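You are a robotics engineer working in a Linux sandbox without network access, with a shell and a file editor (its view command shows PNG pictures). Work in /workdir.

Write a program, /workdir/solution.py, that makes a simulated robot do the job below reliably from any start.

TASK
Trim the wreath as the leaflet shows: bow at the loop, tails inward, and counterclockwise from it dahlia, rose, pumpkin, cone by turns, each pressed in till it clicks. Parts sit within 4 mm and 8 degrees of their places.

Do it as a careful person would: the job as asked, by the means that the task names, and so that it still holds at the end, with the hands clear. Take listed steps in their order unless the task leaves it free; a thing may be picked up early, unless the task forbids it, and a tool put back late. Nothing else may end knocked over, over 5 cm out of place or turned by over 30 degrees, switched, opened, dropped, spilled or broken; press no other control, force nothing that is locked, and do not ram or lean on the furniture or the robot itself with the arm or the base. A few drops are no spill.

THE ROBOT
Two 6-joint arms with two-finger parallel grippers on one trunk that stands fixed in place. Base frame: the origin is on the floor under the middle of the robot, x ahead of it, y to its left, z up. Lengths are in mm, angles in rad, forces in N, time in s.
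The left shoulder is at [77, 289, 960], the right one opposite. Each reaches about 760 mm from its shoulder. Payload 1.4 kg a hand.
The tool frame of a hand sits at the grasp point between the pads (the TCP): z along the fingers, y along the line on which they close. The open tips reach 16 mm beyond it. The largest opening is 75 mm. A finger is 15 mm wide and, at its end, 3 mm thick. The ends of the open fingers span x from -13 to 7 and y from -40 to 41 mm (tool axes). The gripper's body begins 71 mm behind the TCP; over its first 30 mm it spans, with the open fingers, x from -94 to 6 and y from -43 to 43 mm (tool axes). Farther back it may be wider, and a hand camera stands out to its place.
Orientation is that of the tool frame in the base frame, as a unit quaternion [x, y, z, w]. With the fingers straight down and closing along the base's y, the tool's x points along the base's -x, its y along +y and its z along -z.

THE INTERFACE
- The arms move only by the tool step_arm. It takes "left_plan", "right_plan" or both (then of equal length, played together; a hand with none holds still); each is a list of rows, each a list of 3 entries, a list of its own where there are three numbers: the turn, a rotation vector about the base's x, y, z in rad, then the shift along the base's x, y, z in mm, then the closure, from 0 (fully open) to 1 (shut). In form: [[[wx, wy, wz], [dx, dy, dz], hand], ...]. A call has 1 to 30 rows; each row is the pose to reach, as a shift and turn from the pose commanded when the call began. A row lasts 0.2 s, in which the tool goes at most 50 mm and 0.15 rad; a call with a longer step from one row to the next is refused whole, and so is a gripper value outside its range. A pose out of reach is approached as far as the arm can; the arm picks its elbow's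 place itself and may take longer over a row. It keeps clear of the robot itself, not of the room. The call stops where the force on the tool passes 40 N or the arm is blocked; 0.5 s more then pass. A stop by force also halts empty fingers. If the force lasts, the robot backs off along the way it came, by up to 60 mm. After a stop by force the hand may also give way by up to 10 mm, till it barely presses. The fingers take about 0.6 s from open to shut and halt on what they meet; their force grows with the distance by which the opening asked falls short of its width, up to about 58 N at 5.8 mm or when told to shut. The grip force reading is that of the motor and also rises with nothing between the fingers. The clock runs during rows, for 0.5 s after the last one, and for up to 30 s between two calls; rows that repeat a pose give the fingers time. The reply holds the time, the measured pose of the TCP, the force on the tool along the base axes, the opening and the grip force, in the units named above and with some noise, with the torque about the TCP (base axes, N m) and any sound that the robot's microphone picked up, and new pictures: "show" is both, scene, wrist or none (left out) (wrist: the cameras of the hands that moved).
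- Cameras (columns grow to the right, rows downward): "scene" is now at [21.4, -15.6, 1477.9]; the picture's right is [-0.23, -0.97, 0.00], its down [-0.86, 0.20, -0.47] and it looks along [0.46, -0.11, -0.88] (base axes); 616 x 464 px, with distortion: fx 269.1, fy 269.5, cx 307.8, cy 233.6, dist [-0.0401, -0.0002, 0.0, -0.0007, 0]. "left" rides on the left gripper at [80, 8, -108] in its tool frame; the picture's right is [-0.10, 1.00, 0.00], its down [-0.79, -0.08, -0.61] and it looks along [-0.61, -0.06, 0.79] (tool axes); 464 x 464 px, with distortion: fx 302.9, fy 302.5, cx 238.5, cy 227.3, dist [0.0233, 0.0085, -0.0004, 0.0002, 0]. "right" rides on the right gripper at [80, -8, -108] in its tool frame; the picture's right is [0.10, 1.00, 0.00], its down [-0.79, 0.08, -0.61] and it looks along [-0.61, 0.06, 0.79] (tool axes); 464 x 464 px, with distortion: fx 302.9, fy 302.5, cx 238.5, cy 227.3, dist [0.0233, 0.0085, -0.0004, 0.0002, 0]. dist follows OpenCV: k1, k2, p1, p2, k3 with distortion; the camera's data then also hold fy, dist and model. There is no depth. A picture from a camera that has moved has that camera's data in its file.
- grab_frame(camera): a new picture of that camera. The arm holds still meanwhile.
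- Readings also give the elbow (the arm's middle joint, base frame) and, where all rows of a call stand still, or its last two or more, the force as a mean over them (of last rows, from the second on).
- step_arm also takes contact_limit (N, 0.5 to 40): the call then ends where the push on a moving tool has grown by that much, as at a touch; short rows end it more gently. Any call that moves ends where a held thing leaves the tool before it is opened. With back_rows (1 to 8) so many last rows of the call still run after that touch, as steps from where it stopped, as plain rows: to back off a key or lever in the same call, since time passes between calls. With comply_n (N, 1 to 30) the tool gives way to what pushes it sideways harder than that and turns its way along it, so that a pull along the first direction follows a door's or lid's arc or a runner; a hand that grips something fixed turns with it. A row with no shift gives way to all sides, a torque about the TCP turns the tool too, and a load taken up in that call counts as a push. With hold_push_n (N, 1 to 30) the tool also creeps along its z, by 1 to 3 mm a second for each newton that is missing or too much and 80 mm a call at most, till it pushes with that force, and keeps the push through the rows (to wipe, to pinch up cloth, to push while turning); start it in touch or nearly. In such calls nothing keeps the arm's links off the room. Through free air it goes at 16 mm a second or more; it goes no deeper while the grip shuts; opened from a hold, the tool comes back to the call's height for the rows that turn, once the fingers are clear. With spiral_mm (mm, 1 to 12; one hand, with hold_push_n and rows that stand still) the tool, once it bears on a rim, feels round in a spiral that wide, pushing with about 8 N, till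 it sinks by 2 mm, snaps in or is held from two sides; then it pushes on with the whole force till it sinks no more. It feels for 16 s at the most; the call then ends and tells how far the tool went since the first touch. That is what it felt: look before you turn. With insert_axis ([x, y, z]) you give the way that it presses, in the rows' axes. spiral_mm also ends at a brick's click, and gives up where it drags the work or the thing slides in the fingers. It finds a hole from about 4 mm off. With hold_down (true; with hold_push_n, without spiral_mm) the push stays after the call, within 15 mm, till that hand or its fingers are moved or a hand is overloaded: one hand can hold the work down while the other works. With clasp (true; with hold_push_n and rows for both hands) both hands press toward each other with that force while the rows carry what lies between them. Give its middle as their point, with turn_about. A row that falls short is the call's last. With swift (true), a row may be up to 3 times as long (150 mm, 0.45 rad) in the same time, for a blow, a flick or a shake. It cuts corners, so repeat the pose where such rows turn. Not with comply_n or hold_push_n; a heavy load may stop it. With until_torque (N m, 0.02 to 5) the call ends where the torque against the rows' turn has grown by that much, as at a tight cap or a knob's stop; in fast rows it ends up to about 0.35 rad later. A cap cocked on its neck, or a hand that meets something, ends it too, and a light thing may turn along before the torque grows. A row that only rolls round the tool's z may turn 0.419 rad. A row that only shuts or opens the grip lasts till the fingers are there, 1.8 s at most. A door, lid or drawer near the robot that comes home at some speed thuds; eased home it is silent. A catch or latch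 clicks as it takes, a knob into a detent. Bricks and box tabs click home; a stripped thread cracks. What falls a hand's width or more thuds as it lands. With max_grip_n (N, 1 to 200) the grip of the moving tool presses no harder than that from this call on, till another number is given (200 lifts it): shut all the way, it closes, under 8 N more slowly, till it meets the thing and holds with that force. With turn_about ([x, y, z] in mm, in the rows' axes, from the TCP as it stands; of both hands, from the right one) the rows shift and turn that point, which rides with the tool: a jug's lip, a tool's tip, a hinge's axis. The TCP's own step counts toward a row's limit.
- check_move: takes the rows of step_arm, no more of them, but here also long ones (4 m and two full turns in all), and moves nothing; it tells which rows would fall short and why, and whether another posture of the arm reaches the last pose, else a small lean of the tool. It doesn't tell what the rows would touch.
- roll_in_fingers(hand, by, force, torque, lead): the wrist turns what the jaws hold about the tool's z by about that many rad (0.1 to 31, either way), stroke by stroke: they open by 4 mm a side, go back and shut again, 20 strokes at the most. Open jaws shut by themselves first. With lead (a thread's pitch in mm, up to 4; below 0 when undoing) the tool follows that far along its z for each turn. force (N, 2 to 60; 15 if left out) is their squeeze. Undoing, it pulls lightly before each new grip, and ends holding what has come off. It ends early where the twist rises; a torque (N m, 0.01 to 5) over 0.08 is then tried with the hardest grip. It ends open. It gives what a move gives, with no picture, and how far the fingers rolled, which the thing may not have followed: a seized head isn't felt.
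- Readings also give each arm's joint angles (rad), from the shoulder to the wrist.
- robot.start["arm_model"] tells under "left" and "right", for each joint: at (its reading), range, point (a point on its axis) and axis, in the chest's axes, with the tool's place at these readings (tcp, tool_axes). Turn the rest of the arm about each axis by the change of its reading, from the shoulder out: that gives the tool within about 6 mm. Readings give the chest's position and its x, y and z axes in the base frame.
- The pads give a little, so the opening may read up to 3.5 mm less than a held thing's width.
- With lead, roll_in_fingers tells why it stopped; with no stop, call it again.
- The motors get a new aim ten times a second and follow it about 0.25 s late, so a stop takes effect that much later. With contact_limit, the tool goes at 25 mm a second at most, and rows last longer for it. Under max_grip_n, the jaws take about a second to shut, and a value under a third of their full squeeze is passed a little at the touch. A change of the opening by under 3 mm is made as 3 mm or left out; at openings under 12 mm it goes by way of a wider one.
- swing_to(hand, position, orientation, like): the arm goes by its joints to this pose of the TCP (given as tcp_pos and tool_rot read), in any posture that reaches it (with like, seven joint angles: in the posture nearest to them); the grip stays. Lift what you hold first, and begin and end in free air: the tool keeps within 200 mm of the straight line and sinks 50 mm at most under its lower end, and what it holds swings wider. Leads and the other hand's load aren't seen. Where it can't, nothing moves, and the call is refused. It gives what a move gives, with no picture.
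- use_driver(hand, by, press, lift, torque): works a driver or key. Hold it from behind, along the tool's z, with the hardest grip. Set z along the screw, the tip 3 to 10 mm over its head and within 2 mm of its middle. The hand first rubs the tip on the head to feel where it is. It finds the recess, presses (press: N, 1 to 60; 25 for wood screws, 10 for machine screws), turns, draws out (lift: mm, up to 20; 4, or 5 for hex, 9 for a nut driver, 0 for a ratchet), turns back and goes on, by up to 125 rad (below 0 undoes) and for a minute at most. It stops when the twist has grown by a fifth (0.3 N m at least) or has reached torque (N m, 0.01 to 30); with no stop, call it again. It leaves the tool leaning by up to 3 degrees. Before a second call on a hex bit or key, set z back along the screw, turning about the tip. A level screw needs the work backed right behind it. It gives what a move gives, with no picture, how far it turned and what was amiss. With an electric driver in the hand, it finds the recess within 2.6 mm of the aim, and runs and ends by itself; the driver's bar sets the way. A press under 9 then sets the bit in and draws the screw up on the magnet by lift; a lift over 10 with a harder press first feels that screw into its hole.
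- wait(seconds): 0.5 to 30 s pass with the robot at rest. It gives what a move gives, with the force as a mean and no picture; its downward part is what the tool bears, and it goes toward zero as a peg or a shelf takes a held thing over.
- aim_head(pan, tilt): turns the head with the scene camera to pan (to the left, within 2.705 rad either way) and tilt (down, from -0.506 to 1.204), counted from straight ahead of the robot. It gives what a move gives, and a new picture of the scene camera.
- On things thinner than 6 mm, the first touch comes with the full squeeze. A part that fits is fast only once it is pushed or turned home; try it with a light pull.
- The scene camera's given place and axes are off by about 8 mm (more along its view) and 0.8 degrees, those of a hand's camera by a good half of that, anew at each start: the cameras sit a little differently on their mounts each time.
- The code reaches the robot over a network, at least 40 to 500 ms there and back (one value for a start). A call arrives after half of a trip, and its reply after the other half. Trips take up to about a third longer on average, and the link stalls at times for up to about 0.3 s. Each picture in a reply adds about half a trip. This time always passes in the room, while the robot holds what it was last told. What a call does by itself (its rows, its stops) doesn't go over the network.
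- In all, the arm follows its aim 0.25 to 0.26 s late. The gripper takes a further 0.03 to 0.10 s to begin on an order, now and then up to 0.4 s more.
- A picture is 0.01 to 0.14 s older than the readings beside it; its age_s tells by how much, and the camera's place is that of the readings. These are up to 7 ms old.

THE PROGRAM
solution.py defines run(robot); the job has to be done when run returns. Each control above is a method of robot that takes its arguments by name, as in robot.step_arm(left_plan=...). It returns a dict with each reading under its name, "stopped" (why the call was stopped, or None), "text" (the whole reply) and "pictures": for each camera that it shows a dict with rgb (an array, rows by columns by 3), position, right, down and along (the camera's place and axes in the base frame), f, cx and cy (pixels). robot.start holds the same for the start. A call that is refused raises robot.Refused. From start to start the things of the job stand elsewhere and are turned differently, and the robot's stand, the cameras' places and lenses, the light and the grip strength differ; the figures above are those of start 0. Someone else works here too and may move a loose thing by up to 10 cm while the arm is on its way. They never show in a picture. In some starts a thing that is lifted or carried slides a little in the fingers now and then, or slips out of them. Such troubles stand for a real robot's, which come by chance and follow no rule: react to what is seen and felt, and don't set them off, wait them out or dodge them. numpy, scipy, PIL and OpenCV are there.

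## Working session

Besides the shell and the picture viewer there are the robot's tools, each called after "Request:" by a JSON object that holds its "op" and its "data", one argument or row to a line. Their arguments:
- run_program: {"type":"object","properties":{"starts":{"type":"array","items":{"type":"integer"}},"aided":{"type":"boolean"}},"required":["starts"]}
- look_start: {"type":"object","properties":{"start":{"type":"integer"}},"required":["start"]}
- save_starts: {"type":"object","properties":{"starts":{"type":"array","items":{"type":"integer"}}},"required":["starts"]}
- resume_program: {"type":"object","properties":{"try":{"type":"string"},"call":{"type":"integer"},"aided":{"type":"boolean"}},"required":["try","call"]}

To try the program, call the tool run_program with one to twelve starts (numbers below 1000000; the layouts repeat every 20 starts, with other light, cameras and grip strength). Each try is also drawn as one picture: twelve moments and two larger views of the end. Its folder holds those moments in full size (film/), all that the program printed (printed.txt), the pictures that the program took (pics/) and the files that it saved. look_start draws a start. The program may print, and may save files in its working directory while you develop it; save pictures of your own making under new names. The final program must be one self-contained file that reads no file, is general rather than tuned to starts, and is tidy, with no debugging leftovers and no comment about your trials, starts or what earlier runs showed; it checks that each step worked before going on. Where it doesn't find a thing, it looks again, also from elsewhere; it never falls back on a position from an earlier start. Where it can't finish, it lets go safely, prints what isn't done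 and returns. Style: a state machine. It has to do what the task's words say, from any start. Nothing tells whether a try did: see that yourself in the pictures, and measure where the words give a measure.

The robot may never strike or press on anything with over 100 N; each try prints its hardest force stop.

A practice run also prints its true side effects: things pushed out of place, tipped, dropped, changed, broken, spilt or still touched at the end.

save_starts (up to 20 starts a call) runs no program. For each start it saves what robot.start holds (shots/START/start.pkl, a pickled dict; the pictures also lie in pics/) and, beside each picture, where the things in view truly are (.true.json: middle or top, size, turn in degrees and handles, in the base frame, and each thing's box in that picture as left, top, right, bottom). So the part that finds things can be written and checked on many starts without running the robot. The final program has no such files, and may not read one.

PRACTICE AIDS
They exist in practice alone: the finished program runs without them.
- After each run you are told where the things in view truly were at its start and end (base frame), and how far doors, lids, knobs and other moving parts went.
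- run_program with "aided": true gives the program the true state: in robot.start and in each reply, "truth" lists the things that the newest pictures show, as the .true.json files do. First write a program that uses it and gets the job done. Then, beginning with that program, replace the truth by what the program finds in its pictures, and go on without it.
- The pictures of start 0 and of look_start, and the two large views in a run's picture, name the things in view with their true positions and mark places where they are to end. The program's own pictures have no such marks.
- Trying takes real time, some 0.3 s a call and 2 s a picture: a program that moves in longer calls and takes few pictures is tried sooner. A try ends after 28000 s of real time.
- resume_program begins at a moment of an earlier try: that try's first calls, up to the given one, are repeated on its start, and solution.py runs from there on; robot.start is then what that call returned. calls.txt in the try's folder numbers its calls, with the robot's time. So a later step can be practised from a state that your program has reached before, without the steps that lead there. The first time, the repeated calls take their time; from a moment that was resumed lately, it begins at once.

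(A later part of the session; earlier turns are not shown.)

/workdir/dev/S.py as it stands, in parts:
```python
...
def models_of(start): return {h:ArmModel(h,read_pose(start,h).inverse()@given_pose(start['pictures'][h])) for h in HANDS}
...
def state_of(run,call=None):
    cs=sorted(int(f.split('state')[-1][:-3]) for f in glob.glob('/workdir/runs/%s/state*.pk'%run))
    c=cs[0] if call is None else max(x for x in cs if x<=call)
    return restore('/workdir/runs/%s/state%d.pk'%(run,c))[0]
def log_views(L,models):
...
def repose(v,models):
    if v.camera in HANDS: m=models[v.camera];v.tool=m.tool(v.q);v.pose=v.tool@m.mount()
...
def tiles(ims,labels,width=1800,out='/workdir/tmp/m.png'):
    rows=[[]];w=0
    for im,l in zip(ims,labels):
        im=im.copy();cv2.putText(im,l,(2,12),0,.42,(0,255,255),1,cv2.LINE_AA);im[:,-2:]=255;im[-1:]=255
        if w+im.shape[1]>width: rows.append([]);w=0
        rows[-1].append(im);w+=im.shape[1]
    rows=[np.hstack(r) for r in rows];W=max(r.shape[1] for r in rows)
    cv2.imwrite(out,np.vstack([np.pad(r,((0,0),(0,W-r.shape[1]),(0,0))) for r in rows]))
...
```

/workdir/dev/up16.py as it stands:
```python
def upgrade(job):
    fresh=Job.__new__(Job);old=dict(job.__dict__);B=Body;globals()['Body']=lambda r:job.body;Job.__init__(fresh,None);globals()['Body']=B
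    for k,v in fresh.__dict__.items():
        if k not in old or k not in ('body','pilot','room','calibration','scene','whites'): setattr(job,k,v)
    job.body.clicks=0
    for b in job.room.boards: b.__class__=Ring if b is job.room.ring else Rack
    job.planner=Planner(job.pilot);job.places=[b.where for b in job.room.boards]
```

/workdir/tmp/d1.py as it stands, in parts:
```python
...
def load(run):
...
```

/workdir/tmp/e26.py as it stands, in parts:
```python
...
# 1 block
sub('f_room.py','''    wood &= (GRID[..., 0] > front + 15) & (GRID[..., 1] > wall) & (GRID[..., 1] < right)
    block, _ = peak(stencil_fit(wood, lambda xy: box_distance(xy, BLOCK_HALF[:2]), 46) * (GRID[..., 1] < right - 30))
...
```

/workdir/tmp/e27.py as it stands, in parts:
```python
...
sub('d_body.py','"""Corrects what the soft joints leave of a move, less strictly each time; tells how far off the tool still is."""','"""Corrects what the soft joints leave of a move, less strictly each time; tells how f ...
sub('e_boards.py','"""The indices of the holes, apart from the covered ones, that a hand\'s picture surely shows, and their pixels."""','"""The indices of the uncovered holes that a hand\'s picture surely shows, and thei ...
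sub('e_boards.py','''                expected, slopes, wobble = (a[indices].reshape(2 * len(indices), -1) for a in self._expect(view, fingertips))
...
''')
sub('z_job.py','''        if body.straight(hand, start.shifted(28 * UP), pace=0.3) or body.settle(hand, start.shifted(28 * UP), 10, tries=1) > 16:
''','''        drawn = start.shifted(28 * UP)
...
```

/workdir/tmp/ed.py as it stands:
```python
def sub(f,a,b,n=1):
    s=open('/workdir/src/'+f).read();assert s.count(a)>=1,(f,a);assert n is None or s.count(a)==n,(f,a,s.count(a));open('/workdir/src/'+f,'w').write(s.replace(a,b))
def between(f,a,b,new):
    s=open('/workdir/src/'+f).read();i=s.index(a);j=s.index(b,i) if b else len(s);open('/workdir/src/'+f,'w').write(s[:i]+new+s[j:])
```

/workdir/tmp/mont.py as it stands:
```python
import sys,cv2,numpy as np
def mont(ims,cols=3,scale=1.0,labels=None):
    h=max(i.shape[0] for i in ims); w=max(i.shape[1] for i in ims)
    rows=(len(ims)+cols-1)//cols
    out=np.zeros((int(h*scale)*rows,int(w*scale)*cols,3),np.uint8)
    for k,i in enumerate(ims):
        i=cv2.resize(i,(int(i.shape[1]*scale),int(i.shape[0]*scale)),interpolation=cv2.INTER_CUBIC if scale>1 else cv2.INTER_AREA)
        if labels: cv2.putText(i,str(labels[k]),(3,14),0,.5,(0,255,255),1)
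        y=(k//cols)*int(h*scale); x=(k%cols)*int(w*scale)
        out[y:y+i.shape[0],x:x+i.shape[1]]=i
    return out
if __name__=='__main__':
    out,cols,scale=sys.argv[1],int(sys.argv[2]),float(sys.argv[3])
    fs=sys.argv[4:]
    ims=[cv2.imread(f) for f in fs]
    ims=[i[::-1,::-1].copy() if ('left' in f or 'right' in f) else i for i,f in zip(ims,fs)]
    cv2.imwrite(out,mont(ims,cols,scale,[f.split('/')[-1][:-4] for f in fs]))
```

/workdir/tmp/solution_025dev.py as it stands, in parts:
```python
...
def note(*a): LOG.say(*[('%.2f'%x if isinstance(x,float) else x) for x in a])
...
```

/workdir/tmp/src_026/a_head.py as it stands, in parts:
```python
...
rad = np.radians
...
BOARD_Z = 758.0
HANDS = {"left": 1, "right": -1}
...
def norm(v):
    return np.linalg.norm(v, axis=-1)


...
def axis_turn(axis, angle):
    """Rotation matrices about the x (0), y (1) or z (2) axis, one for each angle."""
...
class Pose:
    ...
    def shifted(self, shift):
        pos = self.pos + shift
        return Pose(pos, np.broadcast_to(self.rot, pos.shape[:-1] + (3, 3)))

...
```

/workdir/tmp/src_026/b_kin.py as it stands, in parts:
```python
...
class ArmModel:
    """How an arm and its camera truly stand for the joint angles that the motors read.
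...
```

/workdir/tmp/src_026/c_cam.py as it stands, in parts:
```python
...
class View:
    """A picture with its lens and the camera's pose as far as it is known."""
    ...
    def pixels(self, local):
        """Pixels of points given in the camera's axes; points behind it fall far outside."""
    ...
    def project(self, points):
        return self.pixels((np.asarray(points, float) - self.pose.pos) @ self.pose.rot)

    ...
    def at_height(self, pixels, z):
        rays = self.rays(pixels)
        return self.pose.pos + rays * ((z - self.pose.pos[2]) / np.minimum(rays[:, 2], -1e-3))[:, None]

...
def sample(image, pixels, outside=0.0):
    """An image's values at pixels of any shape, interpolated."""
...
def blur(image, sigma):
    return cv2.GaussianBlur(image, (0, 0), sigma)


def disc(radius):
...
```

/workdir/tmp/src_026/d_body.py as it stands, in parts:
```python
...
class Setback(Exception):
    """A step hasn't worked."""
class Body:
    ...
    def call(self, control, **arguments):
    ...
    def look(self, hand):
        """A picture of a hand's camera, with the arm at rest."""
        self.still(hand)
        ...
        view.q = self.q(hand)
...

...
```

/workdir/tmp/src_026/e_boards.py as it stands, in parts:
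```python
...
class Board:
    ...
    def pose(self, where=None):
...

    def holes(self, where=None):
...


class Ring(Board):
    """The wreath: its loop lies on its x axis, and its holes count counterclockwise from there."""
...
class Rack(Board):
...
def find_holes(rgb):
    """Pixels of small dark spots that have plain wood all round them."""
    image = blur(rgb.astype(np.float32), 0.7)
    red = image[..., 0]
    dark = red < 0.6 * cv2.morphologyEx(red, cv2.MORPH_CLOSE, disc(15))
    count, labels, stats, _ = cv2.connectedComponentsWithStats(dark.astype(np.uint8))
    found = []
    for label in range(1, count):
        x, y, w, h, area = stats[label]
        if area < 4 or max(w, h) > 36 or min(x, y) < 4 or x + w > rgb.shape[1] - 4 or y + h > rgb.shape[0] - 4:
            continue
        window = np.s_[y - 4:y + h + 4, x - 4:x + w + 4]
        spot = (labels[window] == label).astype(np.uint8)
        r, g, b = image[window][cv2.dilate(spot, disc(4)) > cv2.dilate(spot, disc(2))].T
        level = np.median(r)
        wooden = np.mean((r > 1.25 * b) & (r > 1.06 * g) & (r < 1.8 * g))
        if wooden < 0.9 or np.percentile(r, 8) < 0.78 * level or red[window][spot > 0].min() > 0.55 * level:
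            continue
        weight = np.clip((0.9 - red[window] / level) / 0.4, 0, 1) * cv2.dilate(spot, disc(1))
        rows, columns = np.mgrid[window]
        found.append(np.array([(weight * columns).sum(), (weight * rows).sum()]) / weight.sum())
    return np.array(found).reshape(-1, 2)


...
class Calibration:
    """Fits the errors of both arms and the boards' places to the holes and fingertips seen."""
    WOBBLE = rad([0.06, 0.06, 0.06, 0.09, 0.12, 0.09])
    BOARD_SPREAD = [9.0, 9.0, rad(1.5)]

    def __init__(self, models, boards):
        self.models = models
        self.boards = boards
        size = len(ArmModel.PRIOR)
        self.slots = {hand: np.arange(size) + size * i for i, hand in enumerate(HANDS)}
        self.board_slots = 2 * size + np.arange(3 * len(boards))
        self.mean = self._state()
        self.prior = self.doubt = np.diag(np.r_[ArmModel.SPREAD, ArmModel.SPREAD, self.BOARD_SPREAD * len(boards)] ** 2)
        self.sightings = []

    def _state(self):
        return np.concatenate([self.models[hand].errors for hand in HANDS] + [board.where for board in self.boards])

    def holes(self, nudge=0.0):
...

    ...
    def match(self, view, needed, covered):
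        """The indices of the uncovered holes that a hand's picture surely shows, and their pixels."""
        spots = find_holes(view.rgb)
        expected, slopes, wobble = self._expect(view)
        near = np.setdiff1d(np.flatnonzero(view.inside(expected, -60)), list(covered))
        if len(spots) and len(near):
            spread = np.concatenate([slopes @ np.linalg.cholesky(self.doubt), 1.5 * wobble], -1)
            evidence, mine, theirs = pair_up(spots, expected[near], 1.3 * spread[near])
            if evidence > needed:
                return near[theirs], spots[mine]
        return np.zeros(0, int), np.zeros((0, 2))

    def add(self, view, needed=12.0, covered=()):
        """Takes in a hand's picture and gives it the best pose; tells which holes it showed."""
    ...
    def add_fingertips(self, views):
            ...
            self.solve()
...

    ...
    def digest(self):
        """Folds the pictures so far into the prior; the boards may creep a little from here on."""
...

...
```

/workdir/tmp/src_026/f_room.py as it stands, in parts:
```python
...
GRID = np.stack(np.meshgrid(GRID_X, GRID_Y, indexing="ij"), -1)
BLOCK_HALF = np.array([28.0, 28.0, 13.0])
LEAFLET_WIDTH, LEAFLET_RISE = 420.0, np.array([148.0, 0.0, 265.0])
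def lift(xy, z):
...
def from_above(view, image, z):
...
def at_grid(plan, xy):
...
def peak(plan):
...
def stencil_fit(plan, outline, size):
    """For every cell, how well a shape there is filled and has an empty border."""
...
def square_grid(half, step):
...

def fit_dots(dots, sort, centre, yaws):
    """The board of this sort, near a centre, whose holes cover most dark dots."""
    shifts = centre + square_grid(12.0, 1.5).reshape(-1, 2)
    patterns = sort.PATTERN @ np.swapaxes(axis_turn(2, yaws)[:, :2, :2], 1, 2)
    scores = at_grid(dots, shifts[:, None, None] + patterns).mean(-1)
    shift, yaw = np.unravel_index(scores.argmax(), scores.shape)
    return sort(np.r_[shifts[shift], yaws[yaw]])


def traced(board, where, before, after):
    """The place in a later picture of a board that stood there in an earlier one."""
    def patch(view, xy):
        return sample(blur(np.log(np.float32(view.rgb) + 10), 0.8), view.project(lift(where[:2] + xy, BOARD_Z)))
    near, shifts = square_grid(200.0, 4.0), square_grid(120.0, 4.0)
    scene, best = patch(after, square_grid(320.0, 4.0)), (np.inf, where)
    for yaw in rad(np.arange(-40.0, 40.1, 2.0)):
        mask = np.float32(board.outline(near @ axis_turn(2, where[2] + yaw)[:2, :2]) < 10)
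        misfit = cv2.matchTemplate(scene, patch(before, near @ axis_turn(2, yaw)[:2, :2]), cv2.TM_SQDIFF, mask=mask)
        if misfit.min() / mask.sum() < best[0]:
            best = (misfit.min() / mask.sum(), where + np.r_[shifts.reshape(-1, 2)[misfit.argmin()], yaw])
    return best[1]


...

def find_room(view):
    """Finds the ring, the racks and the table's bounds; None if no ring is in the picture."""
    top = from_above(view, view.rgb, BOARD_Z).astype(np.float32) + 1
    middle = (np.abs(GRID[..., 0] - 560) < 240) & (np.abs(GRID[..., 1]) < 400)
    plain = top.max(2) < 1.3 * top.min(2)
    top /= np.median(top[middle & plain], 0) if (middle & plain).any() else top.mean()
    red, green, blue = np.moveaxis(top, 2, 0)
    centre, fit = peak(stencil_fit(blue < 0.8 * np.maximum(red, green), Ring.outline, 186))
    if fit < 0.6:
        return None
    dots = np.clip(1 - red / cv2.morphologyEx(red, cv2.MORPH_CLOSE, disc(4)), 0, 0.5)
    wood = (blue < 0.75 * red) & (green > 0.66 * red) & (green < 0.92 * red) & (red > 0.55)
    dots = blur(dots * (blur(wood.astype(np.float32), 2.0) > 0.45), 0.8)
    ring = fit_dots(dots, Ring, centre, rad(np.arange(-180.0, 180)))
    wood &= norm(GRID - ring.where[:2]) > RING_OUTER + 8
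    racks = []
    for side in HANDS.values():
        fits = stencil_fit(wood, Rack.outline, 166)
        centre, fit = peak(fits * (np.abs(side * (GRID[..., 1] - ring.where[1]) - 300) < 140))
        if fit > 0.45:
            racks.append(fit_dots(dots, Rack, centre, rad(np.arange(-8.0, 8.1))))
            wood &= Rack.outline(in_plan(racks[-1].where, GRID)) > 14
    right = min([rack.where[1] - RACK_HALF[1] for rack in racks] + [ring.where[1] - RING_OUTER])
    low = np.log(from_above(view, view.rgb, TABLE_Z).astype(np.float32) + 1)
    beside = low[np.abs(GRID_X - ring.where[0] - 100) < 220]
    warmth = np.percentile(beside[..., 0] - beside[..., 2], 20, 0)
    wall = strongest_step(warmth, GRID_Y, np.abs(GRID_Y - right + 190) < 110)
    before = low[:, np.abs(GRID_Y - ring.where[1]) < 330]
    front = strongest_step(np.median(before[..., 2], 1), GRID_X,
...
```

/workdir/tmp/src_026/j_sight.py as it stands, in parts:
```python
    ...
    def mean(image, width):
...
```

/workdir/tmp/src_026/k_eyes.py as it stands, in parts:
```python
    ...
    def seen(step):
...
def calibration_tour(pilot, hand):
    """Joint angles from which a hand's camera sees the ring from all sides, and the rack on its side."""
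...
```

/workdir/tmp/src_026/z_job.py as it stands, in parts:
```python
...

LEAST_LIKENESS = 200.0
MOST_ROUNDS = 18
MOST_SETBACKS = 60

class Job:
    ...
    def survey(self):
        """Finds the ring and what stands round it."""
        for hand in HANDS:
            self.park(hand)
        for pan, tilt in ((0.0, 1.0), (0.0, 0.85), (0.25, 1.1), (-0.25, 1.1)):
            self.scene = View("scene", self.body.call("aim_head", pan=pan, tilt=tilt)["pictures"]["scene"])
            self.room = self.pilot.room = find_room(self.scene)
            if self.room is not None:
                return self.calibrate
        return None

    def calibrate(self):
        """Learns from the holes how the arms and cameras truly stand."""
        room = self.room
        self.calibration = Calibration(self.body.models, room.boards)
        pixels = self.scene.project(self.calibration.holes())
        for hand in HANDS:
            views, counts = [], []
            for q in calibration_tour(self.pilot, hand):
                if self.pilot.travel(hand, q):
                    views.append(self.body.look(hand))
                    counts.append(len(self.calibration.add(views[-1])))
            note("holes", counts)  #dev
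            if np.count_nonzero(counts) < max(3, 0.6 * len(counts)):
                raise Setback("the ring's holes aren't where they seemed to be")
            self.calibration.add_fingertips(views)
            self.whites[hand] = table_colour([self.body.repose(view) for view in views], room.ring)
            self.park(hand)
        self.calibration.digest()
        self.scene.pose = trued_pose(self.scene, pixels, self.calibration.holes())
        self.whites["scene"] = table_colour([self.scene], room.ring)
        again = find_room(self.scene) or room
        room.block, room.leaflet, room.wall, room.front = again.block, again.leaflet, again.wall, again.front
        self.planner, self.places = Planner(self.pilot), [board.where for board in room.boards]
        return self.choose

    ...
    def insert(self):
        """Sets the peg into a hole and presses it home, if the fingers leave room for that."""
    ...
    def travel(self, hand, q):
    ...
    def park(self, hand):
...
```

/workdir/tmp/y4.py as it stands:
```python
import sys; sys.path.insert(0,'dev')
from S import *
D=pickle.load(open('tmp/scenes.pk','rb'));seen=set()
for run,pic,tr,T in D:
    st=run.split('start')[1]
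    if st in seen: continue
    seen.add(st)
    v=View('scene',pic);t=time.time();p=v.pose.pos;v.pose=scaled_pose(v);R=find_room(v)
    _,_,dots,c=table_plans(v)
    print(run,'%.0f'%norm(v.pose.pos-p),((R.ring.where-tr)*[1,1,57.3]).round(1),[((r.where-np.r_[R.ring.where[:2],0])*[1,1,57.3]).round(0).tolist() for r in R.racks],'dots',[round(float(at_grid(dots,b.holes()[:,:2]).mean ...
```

```bash
cd /workdir && python3 - <<'E'
import sys; sys.path.insert(0,'tmp')
from ed import sub, between
between('f_room.py','def fit_dots(','def traced(','''def fit_dots(dots, pattern, centre, yaws):
    """The x, y and yaw, near a centre, at which a pattern of holes covers most dark dots, and how well it does."""
    shifts = centre + square_grid(12.0, 1.5).reshape(-1, 2)
    scores = at_grid(dots, shifts[:, None, None] + pattern @ np.swapaxes(axis_turn(2, yaws)[:, :2, :2], 1, 2)).mean(-1)
    shift, yaw = np.unravel_index(scores.argmax(), scores.shape)
    return np.r_[shifts[shift], yaws[yaw]], scores.max()


''')
between('f_room.py','def find_room(','    wood &= norm(GRID','''def table_plans(view):
    """The table's colours from above, where it is wood, the dark dots in that, and the ring's middle or None."""
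    top = from_above(view, view.rgb, BOARD_Z).astype(np.float32) + 1
    middle = (np.abs(GRID[..., 0] - 560) < 240) & (np.abs(GRID[..., 1]) < 400)
    plain = top.max(2) < 1.3 * top.min(2)
    top /= np.median(top[middle & plain], 0) if (middle & plain).any() else top.mean()
    red, green, blue = np.moveaxis(top, 2, 0)
    centre, fit = peak(stencil_fit(blue < 0.8 * np.maximum(red, green), Ring.outline, 186))
    dots = np.clip(1 - red / cv2.morphologyEx(red, cv2.MORPH_CLOSE, disc(4)), 0, 0.5)
    wood = (blue < 0.75 * red) & (green > 0.66 * red) & (green < 0.92 * red) & (red > 0.55)
    return top, wood, blur(dots * (blur(wood.astype(np.float32), 2.0) > 0.45), 0.8), centre if fit > 0.6 else None


def scaled_pose(view):
    """The head camera's pose, moved along its line to the ring till the ring's holes have their true spacing."""
    _, _, dots, centre = table_plans(view)
    if centre is None:
        return view.pose
    scale = max(np.arange(0.92, 1.081, 0.008), key=lambda size: fit_dots(dots, size * Ring.PATTERN, centre, YAWS)[1])
    return view.pose.shifted((1 / scale - 1) * (view.pose.pos - lift(centre, BOARD_Z)))


def find_room(view):
    """Finds the ring, the racks and the table's bounds; None if no ring is in the picture."""
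    top, wood, dots, centre = table_plans(view)
    if centre is None:
        return None
    ring = Ring(fit_dots(dots, Ring.PATTERN, centre, YAWS)[0])
''')
sub('f_room.py',"racks.append(fit_dots(dots, Rack, centre, rad(np.arange(-8.0, 8.1))))","racks.append(Rack(fit_dots(dots, Rack.PATTERN, centre, rad(np.arange(-8.0, 8.1)))[0]))")
sub('f_room.py',"BLOCK_HALF = ","YAWS = rad(np.arange(-180.0, 180.0))\nBLOCK_HALF = ")
E
python3 tmp/y4.py
```

```text
016_start0 20 [-5.   9.5  1. ] [[-16.0, 276.0, 1.0], [-12.0, -275.0, 1.0]] dots [0.33, 0.21, 0.28] 3.5s
016_start1 7 [ 3.5 -3.4  0. ] [[-5.0, 262.0, 0.0], [-6.0, -292.0, 0.0]] dots [0.41, 0.33, 0.38] 2.6s
016_start2 7 [-14.1  -7.7   0. ] [[-24.0, 282.0, 0.0], [-24.0, -272.0, 0.0]] dots [0.38, 0.27, 0.31] 2.7s
016_start3 0 [4. 6. 0.] [[-13.0, 278.0, 0.0], [-14.0, -276.0, 0.0]] dots [0.35, 0.27, 0.28] 2.5s
016_start4 13 [ 11.8 -11.1   1. ] [[-20.0, 273.0, 1.0], [-12.0, -278.0, 0.0]] dots [0.36, 0.19, 0.24] 2.6s
016_start5 7 [ -7.  -12.5   0. ] [[-18.0, 276.0, 0.0], [-10.0, -278.0, 0.0]] dots [0.36, 0.3, 0.27] 2.7s
016_start6 0 [-8.   2.5  0. ] [[-11.0, 252.0, 0.0], [-13.0, -302.0, 0.0]] dots [0.41, 0.33, 0.33] 2.5s
016_start7 7 [ 4.  -7.5  0. ] [[8.0, 268.0, 0.0], [10.0, -280.0, 0.0]] dots [0.35, 0.2, 0.25] 2.3s
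016_start8 14 [-6.   7.1  0. ] [[-28.0, 264.0, 0.0], [-32.0, -288.0, 0.0]] dots [0.4, 0.28, 0.31] 2.3s
016_start9 14 [10.5  3.3 -1. ] [[13.0, 263.0, -1.0], [4.0, -285.0, -1.0]] dots [0.37, 0.21, 0.3] 2.3s
019_start19 7 [ 8.5 -9.8  0. ] [[-54.0, 294.0, 0.0], [-57.0, -258.0, 0.0]] dots [0.38, 0.16, 0.25] 2.3s
020_start10 7 [ 0.5 16.7  1. ] [[10.0, 288.0, 1.0], [14.0, -262.0, 1.0]] dots [0.41, 0.33, 0.31] 2.3s
020_start11 20 [-13.    9.5   1. ] [[-17.0, 278.0, 0.0], [-12.0, -277.0, 1.0]] dots [0.37, 0.29, 0.3] 2.3s
020_start12 0 [7.  7.9 0. ] [[-14.0, 276.0, 0.0], [-17.0, -274.0, 0.0]] dots [0.36, 0.22, 0.24] 2.3s
020_start13 20 [ 7. -2.  0.] [[-17.0, 273.0, 0.0], [-9.0, -276.0, 0.0]] dots [0.36, 0.32, 0.29] 2.3s
020_start14 7 [ 6.5 11.9  1. ] [[-20.0, 288.0, 1.0], [-15.0, -264.0, 0.0]] dots [0.36, 0.31, 0.3] 2.4s
020_start15 14 [-10.5  -3.6   0. ] [[-28.0, 260.0, 0.0], [-28.0, -294.0, 0.0]] dots [0.38, 0.31, 0.25] 2.4s
024_start16 7 [11.  -3.6  1. ] [[-24.0, 278.0, 0.0], [-18.0, -272.0, 0.0]] dots [0.41, 0.27, 0.18] 2.8s
024_start17 0 [11.9  4.5  0. ] [[-28.0, 273.0, 0.0], [-28.0, -276.0, 0.0]] dots [0.31, 0.3, 0.22] 2.9s
025_start18 0 [9.  7.1 0. ] [[-21.0, 284.0, 0.0], [-28.0, -264.0, -1.0]] dots [0.31, 0.3, 0.29] 2.7s
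025_start25 7 [-6.5  3.5  1. ] [[-18.0, 274.0, 1.0], [-8.0, -276.0, 1.0]] dots [0.41, 0.34, 0.34] 2.4s
025_start30 7 [-16.    4.2   0. ] [[10.0, 289.0, 0.0], [10.0, -263.0, 0.0]] dots [0.31, 0.27, 0.24] 2.4s
025_start33 21 [-17.  -4.   0.] [[-13.0, 277.0, -1.0], [-14.0, -276.0, 0.0]] dots [0.36, 0.3, 0.27] 2.5s
025_start34 0 [ 6.   5.9 -1. ] [[-12.0, 288.0, -1.0], [-21.0, -265.0, -1.0]] dots [0.41, 0.33, 0.31] 2.6s
026_start20 0 [-4.5  4.   0. ] [[-14.0, 276.0, 0.0], [-12.0, -276.0, 0.0]] dots [0.41, 0.22, 0.31] 2.7s
026_start21 21 [-3.   2.1  0. ] [[-8.0, 262.0, 0.0], [-6.0, -291.0, 0.0]] dots [0.39, 0.33, 0.33] 2.7s
026_start23 7 [15.5  2.   0. ] [[-12.0, 275.0, 0.0], [-15.0, -274.0, -1.0]] dots [0.34, 0.29, 0.26] 3.6s
026_start26 13 [4.5 3.  0. ] [[-13.0, 250.0, 0.0], [-10.0, -300.0, 0.0]] dots [0.34, 0.29, 0.29] 3.4s
026_start28 0 [-11.5   3.1  -1. ] [[-25.0, 264.0, -1.0], [-36.0, -288.0, 0.0]] dots [0.38, 0.26, 0.27] 2.7s
026_start29 40 [16.   1.3  0. ] [[10.0, 263.0, 0.0], [10.0, -286.0, 0.0]] dots [0.36, 0.21, 0.29] 2.7s
026_start32 13 [9.5 7.9 0. ] [[-15.0, 274.0, 0.0], [-14.0, -274.0, 0.0]] dots [0.36, 0.21, 0.23] 2.6s
026_start37 0 [1.9 8.  1. ] [[-31.0, 272.0, 1.0], [-24.0, -278.0, 1.0]] dots [0.27, 0.28, 0.18] 2.7s
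026_start38 7 [13.5  7.1  1. ] [[-27.0, 285.0, 1.0], [-22.0, -266.0, 0.0]] dots [0.37, 0.29, 0.33] 2.6s
026_start50 28 [-10.   20.2   0. ] [[10.0, 290.0, 1.0], [14.0, -262.0, 1.0]] dots [0.27, 0.25, 0.2] 2.7s
026_start53 14 [12.5 -8.5  0. ] [[-16.0, 274.0, 0.0], [-14.0, -276.0, 0.0]] dots [0.35, 0.3, 0.29] 2.8s
026_start54 7 [-4.  -0.1 -1. ] [[-14.0, 288.0, -1.0], [-23.0, -264.0, 0.0]] dots [0.39, 0.33, 0.33] 3.0s
```

```bash
cd /workdir && python3 - <<'E'
import sys; sys.path.insert(0,'tmp')
from ed import sub, between
sub('e_boards.py','''    BOARD_SPREAD = [9.0, 9.0, rad(1.5)]
''','''    BOARD_SPREAD, SHARED_SPREAD = [7.0, 7.0, rad(1.5)], [8.0, 8.0, 0.0]
''')
sub('e_boards.py','''        self.board_slots = 2 * size + np.arange(3 * len(boards))
        self.mean = self._state()
        self.prior = self.doubt = np.diag(np.r_[ArmModel.SPREAD, ArmModel.SPREAD, self.BOARD_SPREAD * len(boards)] ** 2)
''','''        self.board_slots = 2 * size + np.arange(3 * len(boards))
        for model in models.values():
            model.errors = ArmModel.PRIOR.copy()
        self.mean = self._state()
        shared = np.tile(np.diag(self.SHARED_SPREAD) ** 2, (len(boards), len(boards)))
        self.prior = self.doubt = block_diag(np.diag(ArmModel.SPREAD ** 2), np.diag(ArmModel.SPREAD ** 2),
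                                             np.diag(self.BOARD_SPREAD * len(boards)) ** 2 + shared)
''')
E
cat > tmp/y5.py <<'E'
import sys; sys.path.insert(0,'dev')
from S import *
D=pickle.load(open('tmp/scenes.pk','rb'));seen=set()
for run,pic,tr,T in D[::-1]:
    st=run.split('start')[1]
    if st in seen or run<'024': continue
    seen.add(st)
    if int(sys.argv[1])!=len(seen)%2: continue
    n=min(int(f.split('state')[-1][:-3]) for f in glob.glob('runs/%s/state*.pk'%run))
    f=open('runs/%s/log.pk'%run,'rb');L=[pickle.load(f) for i in range(n+1)]
    for _,k,r in L:
        for p in r['pictures'].values(): p['rgb']=cv2.imdecode(p['rgb'],1)
    models=models_of(L[0][2]);V=[v for v in log_views(L,models) if v.camera!='scene' and v.call>0]
    v=View('scene',pic);v.pose=scaled_pose(v);R=find_room(v);before=[b.where.copy() for b in R.boards]
    C=Calibration(models,R.boards);got={h:[] for h in HANDS}
    for h in HANDS:
        mine=[w for w in V if w.camera==h]
        for w in mine: got[h].append(C.add(w))
        C.add_fingertips(mine)
    A=np.concatenate(got['left']+got['right'])
    print(run,'hole0',[sum(0 in g for g in got[h]) for h in HANDS],'1/16',(A==1).sum(),(A==16).sum(),'views',[sum(len(g)>0 for g in got[h]) for h in HANDS],'/',len(V),'racks',((A>16)&(A<25)).sum(),(A>=25).sum(),'off',((R.ring.where-tr)*[1,1,57.3]).round(1),'moved',[(b.where-w)[:2].round(0).tolist() for b,w in zip(R.boards,before)],flush=True)
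E
(python3 tmp/y5.py 0 > tmp/o0.txt 2>&1 &) ; python3 tmp/y5.py 1 > tmp/o1.txt 2>&1; sleep 15; cat tmp/o0.txt tmp/o1.txt
```

```text
026_start53 hole0 [5, 7] 1/16 13 11 views [9, 9] / 18 racks 23 14 off [ 3.8 -7.7 -0.3] moved [[-9.0, 1.0], [-6.0, 3.0], [-11.0, 2.0]]
026_start38 hole0 [5, 3] 1/16 10 8 views [9, 9] / 18 racks 18 24 off [3.7 4.4 0.7] moved [[-10.0, -3.0], [-10.0, -3.0], [-12.0, -2.0]]
026_start32 hole0 [3, 5] 1/16 8 11 views [9, 9] / 18 racks 11 14 off [-0.4  4.1 -0.4] moved [[-10.0, -4.0], [-11.0, -3.0], [-11.0, -4.0]]
026_start28 hole0 [2, 2] 1/16 7 6 views [9, 9] / 18 racks 15 3 off [-4.5 -0.8 -0.1] moved [[7.0, -4.0], [-1.0, -6.0], [8.0, 13.0]]
026_start23 hole0 [3, 5] 1/16 10 6 views [9, 9] / 18 racks 16 12 off [ 8.9 -0.5 -0.1] moved [[-7.0, -3.0], [-8.0, -3.0], [-7.0, -2.0]]
026_start20 hole0 [6, 7] 1/16 12 16 views [9, 9] / 18 racks 7 20 off [-3.5 -1.3 -0.4] moved [[1.0, -5.0], [2.0, -5.0], [-3.0, -4.0]]
025_start4 hole0 [6, 5] 1/16 10 10 views [9, 9] / 18 racks 17 13 off [ 4.  -3.5  0.7] moved [[-8.0, 8.0], [-7.0, 10.0], [-11.0, 9.0]]
025_start33 hole0 [2, 3] 1/16 10 7 views [9, 9] / 18 racks 24 17 off [-9.9 -5.3 -0.4] moved [[7.0, -1.0], [7.0, -3.0], [5.0, 0.0]]
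025_start25 hole0 [2, 5] 1/16 7 8 views [9, 9] / 18 racks 15 14 off [ 0.7  0.2 -0.2] moved [[7.0, -3.0], [12.0, -2.0], [-0.0, -2.0]]
025_start18 hole0 [2, 4] 1/16 11 8 views [9, 9] / 18 racks 20 23 off [1.3 3.6 0.4] moved [[-8.0, -3.0], [-12.0, -3.0], [-5.0, -6.0]]
025_start15 hole0 [6, 4] 1/16 10 9 views [9, 9] / 18 racks 17 11 off [-2.6 -0.2  0.7] moved [[8.0, 3.0], [6.0, 3.0], [8.0, 5.0]]
025_start0 hole0 [1, 7] 1/16 11 10 views [9, 9] / 18 racks 13 14 off [-3.6  2.  -0.2] moved [[1.0, -8.0], [4.0, -8.0], [-3.0, -6.0]]
024_start6 hole0 [3, 4] 1/16 6 7 views [9, 9] / 18 racks 23 17 off [-6.2  1.4  0.2] moved [[2.0, -1.0], [-0.0, -2.0], [3.0, 0.0]]
024_start2 hole0 [3, 3] 1/16 8 10 views [9, 9] / 18 racks 13 18 off [-1.2 -4.5  0.2] moved [[13.0, 3.0], [14.0, 3.0], [11.0, 7.0]]
024_start11 hole0 [6, 5] 1/16 9 9 views [9, 9] / 18 racks 19 14 off [-5.8  5.6  0.3] moved [[7.0, -4.0], [8.0, -6.0], [5.0, -1.0]]
026_start54 hole0 [4, 6] 1/16 9 7 views [9, 9] / 18 racks 16 17 off [-3.2 -0.2 -0.4] moved [[1.0, -0.0], [-2.0, -1.0], [3.0, -0.0]]
026_start50 hole0 [3, 4] 1/16 8 10 views [9, 9] / 18 racks 27 16 off [-4.2 11.2  0.4] moved [[6.0, -9.0], [5.0, -11.0], [4.0, -9.0]]
026_start37 hole0 [7, 4] 1/16 10 7 views [9, 9] / 18 racks 29 11 off [3.1 2.5 0.2] moved [[1.0, -6.0], [3.0, -4.0], [-3.0, -4.0]]
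026_start29 hole0 [4, 4] 1/16 6 9 views [9, 9] / 18 racks 13 1 off [17.  -3.3 -0.1] moved [[1.0, -5.0], [-1.0, -3.0], [-20.0, 14.0]]
026_start26 hole0 [6, 4] 1/16 12 14 views [9, 9] / 18 racks 28 10 off [-0.8  1.2  0.3] moved [[-5.0, -2.0], [-5.0, -2.0], [-6.0, -1.0]]
026_start21 hole0 [4, 6] 1/16 11 10 views [9, 9] / 18 racks 20 22 off [-6.4  0.5  0. ] moved [[-3.0, -2.0], [-1.0, -3.0], [-5.0, -1.0]]
025_start9 hole0 [5, 5] 1/16 12 10 views [9, 9] / 18 racks 19 13 off [10.9 -0.3 -0.5] moved [[0.0, -4.0], [-3.0, -2.0], [3.0, -5.0]]
025_start34 hole0 [4, 7] 1/16 12 13 views [9, 9] / 18 racks 22 25 off [ 2.5  2.6 -0.3] moved [[-3.0, -3.0], [-7.0, -5.0], [-3.0, -2.0]]
025_start30 hole0 [3, 3] 1/16 7 7 views [9, 9] / 18 racks 17 16 off [-8.   2.9  0.2] moved [[8.0, -1.0], [8.0, -3.0], [9.0, -1.0]]
025_start19 hole0 [6, 5] 1/16 11 11 views [9, 9] / 18 racks 12 13 off [ 8.  -2.5  0.4] moved [[-1.0, 7.0], [-5.0, 7.0], [2.0, 8.0]]
025_start16 hole0 [2, 5] 1/16 9 11 views [9, 9] / 18 racks 16 14 off [ 0.9 -2.   0.5] moved [[-10.0, 2.0], [-9.0, 2.0], [-12.0, 3.0]]
025_start12 hole0 [7, 7] 1/16 12 13 views [9, 9] / 18 racks 12 16 off [-1.8  4.5 -0.4] moved [[-9.0, -3.0], [-10.0, -5.0], [-7.0, -4.0]]
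024_start7 hole0 [4, 5] 1/16 12 11 views [9, 9] / 18 racks 10 13 off [-0.6 -2.6  0.4] moved [[-5.0, 5.0], [-5.0, 4.0], [-6.0, 8.0]]
024_start5 hole0 [2, 6] 1/16 11 9 views [9, 9] / 18 racks 16 19 off [ 0.6 -8.3 -0.5] moved [[8.0, 4.0], [13.0, 4.0], [1.0, 8.0]]
024_start17 hole0 [5, 2] 1/16 8 8 views [9, 9] / 18 racks 24 16 off [7.2 1.2 0. ] moved [[-5.0, -3.0], [-5.0, -3.0], [-5.0, -4.0]]
```

```bash
cd /workdir && cat > tmp/y6.py <<'E'
import sys; sys.path.insert(0,'dev')
from S import *
D=pickle.load(open('tmp/scenes.pk','rb'));ims=[];labs=[]
for run,pic,tr,T in D:
    if run not in sys.argv: continue
    n=min(int(f.split('state')[-1][:-3]) for f in glob.glob('runs/%s/state*.pk'%run))
    f=open('runs/%s/log.pk'%run,'rb');L=[pickle.load(f) for i in range(n+1)]
    for _,k,r in L:
        for p in r['pictures'].values(): p['rgb']=cv2.imdecode(p['rgb'],1)
    models=models_of(L[0][2]);V=[v for v in log_views(L,models) if v.camera!='scene' and v.call>0]
    v=View('scene',pic);v.pose=scaled_pose(v);R=find_room(v)
    C=Calibration(models,R.boards)
    for w in V:
        g=C.add(w)
        if w.camera=='right':
            print(run,w.call,g,R.racks[1].where.round(1))
            if (g>=25).any() or w in V[-2:]:
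                im=w.rgb[...,::-1].copy()
                for p in find_holes(w.rgb): cv2.circle(im,tuple(p.astype(int)),7,(0,255,0),1)
                for i,p in enumerate(w.project(C.holes())): cv2.circle(im,tuple(np.clip(p,-999,999).astype(int)),3,(0,0,255) if i in g else (255,0,0),-1)
                ims.append(im[::-1,::-1]);labs.append('%s %d'%(run,w.call))
tiles(ims,labs,width=1900)
E
python3 tmp/y6.py 026_start29 026_start28
```

```text
026_start28 49 [11 13 12 10 14  9 15  8 16  7  6  1  2  4  3] [ 426.6 -340.9   -0. ]
026_start28 53 [10  4  3 11 12 14 16 15] [ 426.9 -342.4   -0. ]
026_start28 57 [ 8  2  9 10 11 14 13] [ 426.7 -342.5   -0. ]
026_start28 61 [ 8  9  4 23  3 10  2 11 12] [ 426.9 -342.7   -0. ]
026_start28 65 [ 5  6  8  9  4 10  3  2] [ 426.6 -342.6   -0. ]
026_start28 71 [16 12  0 11  1 10  9  8] [ 426.5 -342.7   -0. ]
026_start28 75 [ 1 12  2 23  3 11  4 10  5  6  8  7] [ 426.6 -342.8   -0. ]
026_start28 79 [32 12 11 10  9] [ 433.4 -343.3   -0.1]
026_start28 83 [32 13 15 14 12 16  0] [ 436.8 -339.2   -0.1]
026_start29 49 [ 8  7 12 13  6 14  5 15  4 19 16  2  0 21  1] [ 492.7 -289.5    0. ]
026_start29 53 [11  4 12 13 14 16 15] [ 492.2 -289.3    0. ]
026_start29 58 [13 15 14 12 11 16  0 10  9  4  6  5] [ 491.6 -289.4    0. ]
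026_start29 62 [14  1 13 12 11  6  8  7  9] [ 491.7 -289.3    0. ]
026_start29 66 [14 13  0  1 12  2 11 10  8  9] [ 491.8 -289.2    0. ]
026_start29 70 [13 14 16  0 12 11  1 10  3  9  4  6  5  7] [ 492.  -289.1    0. ]
026_start29 75 [ 2  8  9 10 12 13] [ 491.9 -289.1    0. ]
026_start29 79 [13 14 12 11 10] [ 491.9 -289.1    0. ]
026_start29 83 [15 14 16 13 12] [ 491.9 -289.1    0. ]
```

View /workdir/tmp/m.png

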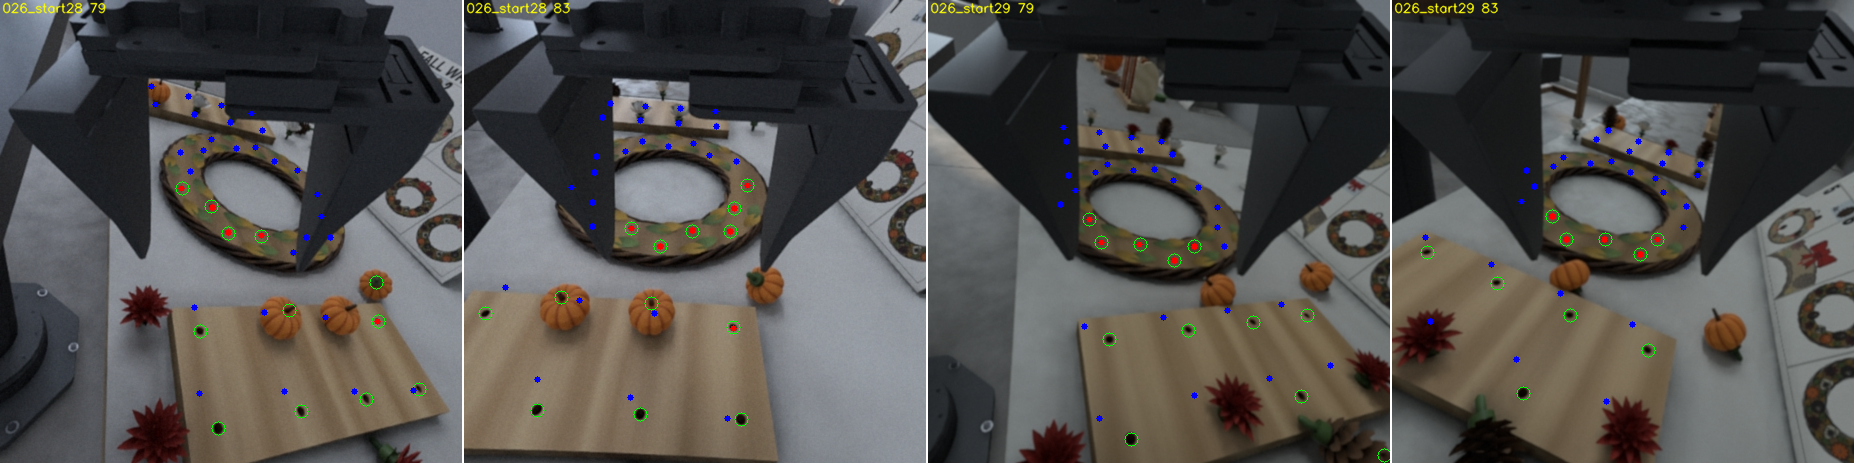

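```bash
cd /workdir && cat > tmp/y7.py <<'E'
import sys; sys.path.insert(0,'dev')
from S import *
D=pickle.load(open('tmp/scenes.pk','rb'));seen=set();rows=[]
for run,pic,tr,T in D[::-1]:
    st=run.split('start')[1]
    if st in seen or run<'025': continue
    seen.add(st)
    n=min(int(f.split('state')[-1][:-3]) for f in glob.glob('runs/%s/state*.pk'%run))
    f=open('runs/%s/log.pk'%run,'rb');L=[pickle.load(f) for i in range(n+1)]
    for _,k,r in L:
        for p in r['pictures'].values(): p['rgb']=cv2.imdecode(p['rgb'],1)
    job=state_of(run);V=[v for v in log_views(L,job.body.models) if v.camera!='scene' and v.call>0]
    for w in V:
        repose(w,job.body.models);P=w.project(job.calibration.holes());im=blur(w.rgb.astype(np.float32),.7)
        for p in find_holes(w.rgb):
            d=norm(P-p);a=np.arange(12)*np.pi/6;R=max(5,1800/norm(w.at_height([p],BOARD_Z)[0]-w.pose.pos))
            c=np.median(sample(im,p+R*np.c_[np.cos(a),np.sin(a)]),0)
            rows.append((d.min()<2.5,c[0]/c[1],c[1]/c[2],norm(w.at_height([p],BOARD_Z)[0]-w.pose.pos),int(st)))
A=np.array(rows,float);g=A[:,0]>0
print(g.sum(),(~g).sum());print('true r/g',np.percentile(A[g,1],[0,1,50,99,100]),'dist',np.percentile(A[g,3],[1,50,90,99,100]))
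B=A[~g&(A[:,4]!=29)&(A[:,4]!=28)];print(np.histogram(B[:,1],np.arange(1,1.9,.05)));print(np.histogram(B[B[:,1]<1.45,3],np.arange(100,1300,100)))
E
python3 tmp/y7.py
```

```text
4465 476
true r/g [1.06 1.1  1.23 1.32 1.75] dist [241.76 368.77 453.85 556.71 605.5 ]
(array([  1,   4,  33, 103, 102,  48,  36,   2,   6,   5,  12,   8,   6,  10,  10,   3,   0]), array([1.  , 1.05, 1.1 , 1.15, 1.2 , 1.25, 1.3 , 1.35, 1.4 , 1.45, 1.5 , 1.55, 1.6 , 1.65, 1.7 , 1.75, 1.8 , 1.85]))
(array([  0, 157, 110,  43,  16,   3,   3,   0,   0,   0,   1]), array([ 100,  200,  300,  400,  500,  600,  700,  800,  900, 1000, 1100, 1200]))
```

```bash
cd /workdir && python3 - <<'E'
import sys; sys.path.insert(0,'tmp')
from ed import sub, between
sub('e_boards.py','(r < 1.8 * g))','(r < 1.5 * g))')
sub('e_boards.py','''            if evidence > needed:
                return near[theirs], spots[mine]
''','''            if evidence > needed:
                owners = np.repeat(range(len(self.boards)), [len(board.PATTERN) for board in self.boards])[near[theirs]]
                sure = (owners == 0) | (np.bincount(owners)[owners] > 2)
                return near[theirs][sure], spots[mine][sure]
''')
sub('e_boards.py','''"""The indices of the uncovered holes that a hand's picture surely shows, and their pixels."""''','''"""Indices and pixels of the uncovered holes that a hand's picture shows; of a rack, three or none."""''')
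sub('z_job.py','''        for pan, tilt in ((0.0, 1.0), (0.0, 0.85), (0.25, 1.1), (-0.25, 1.1)):
            self.scene = View("scene", self.body.call("aim_head", pan=pan, tilt=tilt)["pictures"]["scene"])
''','''        for pan, tilt in np.roll(HEAD_AIMS, -self.setbacks, 0).tolist():
            self.scene = View("scene", self.body.call("aim_head", pan=pan, tilt=tilt)["pictures"]["scene"])
            self.scene.pose = scaled_pose(self.scene)
''')
sub('z_job.py','''LEAST_LIKENESS = 200.0
''','''HEAD_AIMS = [(0.0, 1.0), (0.0, 0.9), (0.15, 1.05), (-0.15, 1.05)]
LEAST_LIKENESS = 200.0
''')
sub('z_job.py','MOST_SETBACKS = 60','MOST_SETBACKS = 40')
between('z_job.py','            views, counts = [], []','            self.calibration.add_fingertips','''            views, seen = [], []
            for q in calibration_tour(self.pilot, hand):
                if self.pilot.travel(hand, q):
                    views.append(self.body.look(hand))
                    seen.append(self.calibration.add(views[-1]))
            note("holes", [len(holes) for holes in seen])  #dev
            if sum(len(holes) > 0 for holes in seen) < max(3, 0.6 * len(seen)):
                raise Setback("the ring's holes aren't where they seemed to be")
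            loop_seen += sum(0 in holes for holes in seen)
''')
sub('z_job.py','''        pixels = self.scene.project(self.calibration.holes())
''','''        pixels, loop_seen = self.scene.project(self.calibration.holes()), 0
''')
sub('z_job.py','''            self.park(hand)
        self.calibration.digest()
''','''            self.park(hand)
        if loop_seen < 2:
            raise Setback("the ring's loop isn't where it seemed to be")
        self.calibration.digest()
''')
E
(python3 tmp/y5.py 0 > tmp/o0.txt 2>&1 &) ; python3 tmp/y5.py 1 > tmp/o1.txt 2>&1; sleep 15; cat tmp/o0.txt tmp/o1.txt | cut -c1-170
```

```text
026_start53 hole0 [5, 7] 1/16 13 11 views [9, 9] / 18 racks 20 11 off [ 3.6 -7.8 -0.3] moved [[-9.0, 1.0], [-6.0, 2.0], [-11.0, 2.0]]
026_start38 hole0 [5, 3] 1/16 10 8 views [9, 9] / 18 racks 11 19 off [3.4 4.7 0.7] moved [[-10.0, -2.0], [-10.0, -5.0], [-13.0, -2.0]]
026_start32 hole0 [3, 5] 1/16 8 11 views [9, 9] / 18 racks 10 9 off [-0.5  3.8 -0.4] moved [[-10.0, -4.0], [-11.0, -3.0], [-11.0, -4.0]]
026_start28 hole0 [2, 2] 1/16 7 6 views [9, 9] / 18 racks 13 11 off [-5.6  0.4 -0.5] moved [[6.0, -3.0], [-1.0, -5.0], [10.0, -2.0]]
026_start23 hole0 [3, 5] 1/16 10 6 views [9, 9] / 18 racks 10 11 off [ 8.9 -0.4 -0.2] moved [[-7.0, -2.0], [-8.0, -3.0], [-7.0, -2.0]]
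026_start20 hole0 [6, 7] 1/16 12 16 views [9, 9] / 18 racks 0 12 off [-3.  -2.1 -0.5] moved [[1.0, -6.0], [-1.0, -4.0], [-3.0, -4.0]]
025_start4 hole0 [6, 5] 1/16 10 10 views [9, 9] / 18 racks 10 11 off [ 3.8 -3.5  0.7] moved [[-8.0, 8.0], [-7.0, 10.0], [-11.0, 9.0]]
025_start33 hole0 [2, 3] 1/16 10 7 views [9, 9] / 18 racks 20 12 off [-9.9 -5.7 -0.4] moved [[7.0, -2.0], [7.0, -3.0], [5.0, 1.0]]
025_start25 hole0 [2, 5] 1/16 7 8 views [9, 9] / 18 racks 12 11 off [ 0.7  0.3 -0.2] moved [[7.0, -3.0], [12.0, -3.0], [-1.0, -2.0]]
025_start18 hole0 [2, 4] 1/16 11 8 views [9, 9] / 18 racks 16 18 off [1.3 3.8 0.5] moved [[-8.0, -3.0], [-13.0, -4.0], [-5.0, -5.0]]
025_start15 hole0 [6, 4] 1/16 10 9 views [9, 9] / 18 racks 23 8 off [-2.4 -0.6  0.6] moved [[8.0, 3.0], [6.0, 1.0], [8.0, 6.0]]
025_start0 hole0 [1, 7] 1/16 11 10 views [9, 9] / 18 racks 12 15 off [-3.7  2.  -0.2] moved [[1.0, -8.0], [4.0, -8.0], [-3.0, -5.0]]
024_start6 hole0 [3, 4] 1/16 6 7 views [9, 9] / 18 racks 18 14 off [-6.2  1.2  0.2] moved [[2.0, -1.0], [0.0, -3.0], [3.0, 0.0]]
024_start2 hole0 [3, 3] 1/16 8 10 views [9, 9] / 18 racks 6 14 off [-1.4 -4.3  0.2] moved [[13.0, 3.0], [13.0, 3.0], [11.0, 7.0]]
024_start11 hole0 [6, 5] 1/16 9 9 views [9, 9] / 18 racks 11 14 off [-6.1  6.   0.3] moved [[7.0, -3.0], [8.0, -7.0], [5.0, -1.0]]
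026_start54 hole0 [4, 6] 1/16 9 7 views [9, 9] / 18 racks 14 12 off [-3.2 -0.6 -0.4] moved [[1.0, -0.0], [-1.0, -2.0], [3.0, -0.0]]
026_start50 hole0 [3, 4] 1/16 8 10 views [9, 9] / 18 racks 20 15 off [-4.2 11.2  0.3] moved [[6.0, -9.0], [5.0, -11.0], [4.0, -9.0]]
026_start37 hole0 [7, 4] 1/16 10 7 views [9, 9] / 18 racks 24 9 off [3.  2.5 0.2] moved [[1.0, -6.0], [3.0, -4.0], [-3.0, -3.0]]
026_start29 hole0 [4, 4] 1/16 6 9 views [9, 9] / 18 racks 8 11 off [13.9 -0.4 -0.3] moved [[-2.0, -2.0], [-4.0, -2.0], [-4.0, -2.0]]
026_start26 hole0 [6, 4] 1/16 12 14 views [9, 9] / 18 racks 21 11 off [-1.1  0.9  0.3] moved [[-6.0, -2.0], [-6.0, -2.0], [-6.0, -1.0]]
026_start21 hole0 [4, 6] 1/16 11 10 views [9, 9] / 18 racks 11 15 off [-6.7  0.7  0. ] moved [[-4.0, -1.0], [-2.0, -4.0], [-6.0, -0.0]]
025_start9 hole0 [5, 5] 1/16 12 10 views [9, 9] / 18 racks 13 10 off [10.7 -0.3 -0.5] moved [[0.0, -4.0], [-4.0, -3.0], [3.0, -4.0]]
025_start34 hole0 [4, 7] 1/16 12 13 views [9, 9] / 18 racks 18 18 off [ 2.6  2.7 -0.3] moved [[-3.0, -3.0], [-8.0, -5.0], [-3.0, -2.0]]
025_start30 hole0 [3, 3] 1/16 7 7 views [9, 9] / 18 racks 13 11 off [-7.9  2.9  0.1] moved [[8.0, -1.0], [7.0, -3.0], [8.0, -0.0]]
025_start19 hole0 [6, 5] 1/16 11 11 views [9, 9] / 18 racks 9 12 off [ 7.9 -2.4  0.4] moved [[-1.0, 7.0], [-5.0, 7.0], [2.0, 9.0]]
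025_start16 hole0 [2, 5] 1/16 9 11 views [9, 9] / 18 racks 14 8 off [ 0.8 -2.5  0.5] moved [[-10.0, 1.0], [-9.0, 2.0], [-12.0, 3.0]]
025_start12 hole0 [7, 7] 1/16 12 13 views [9, 9] / 18 racks 7 12 off [-2.1  4.6 -0.4] moved [[-9.0, -3.0], [-10.0, -5.0], [-8.0, -3.0]]
024_start7 hole0 [4, 5] 1/16 12 11 views [9, 9] / 18 racks 7 10 off [-0.8 -2.6  0.4] moved [[-5.0, 5.0], [-5.0, 4.0], [-6.0, 9.0]]
024_start5 hole0 [2, 6] 1/16 11 9 views [9, 9] / 18 racks 14 14 off [ 0.6 -8.4 -0.5] moved [[8.0, 4.0], [12.0, 4.0], [1.0, 9.0]]
024_start17 hole0 [5, 2] 1/16 8 8 views [9, 9] / 18 racks 20 12 off [7.2 1.  0. ] moved [[-5.0, -4.0], [-5.0, -4.0], [-5.0, -4.0]]
```

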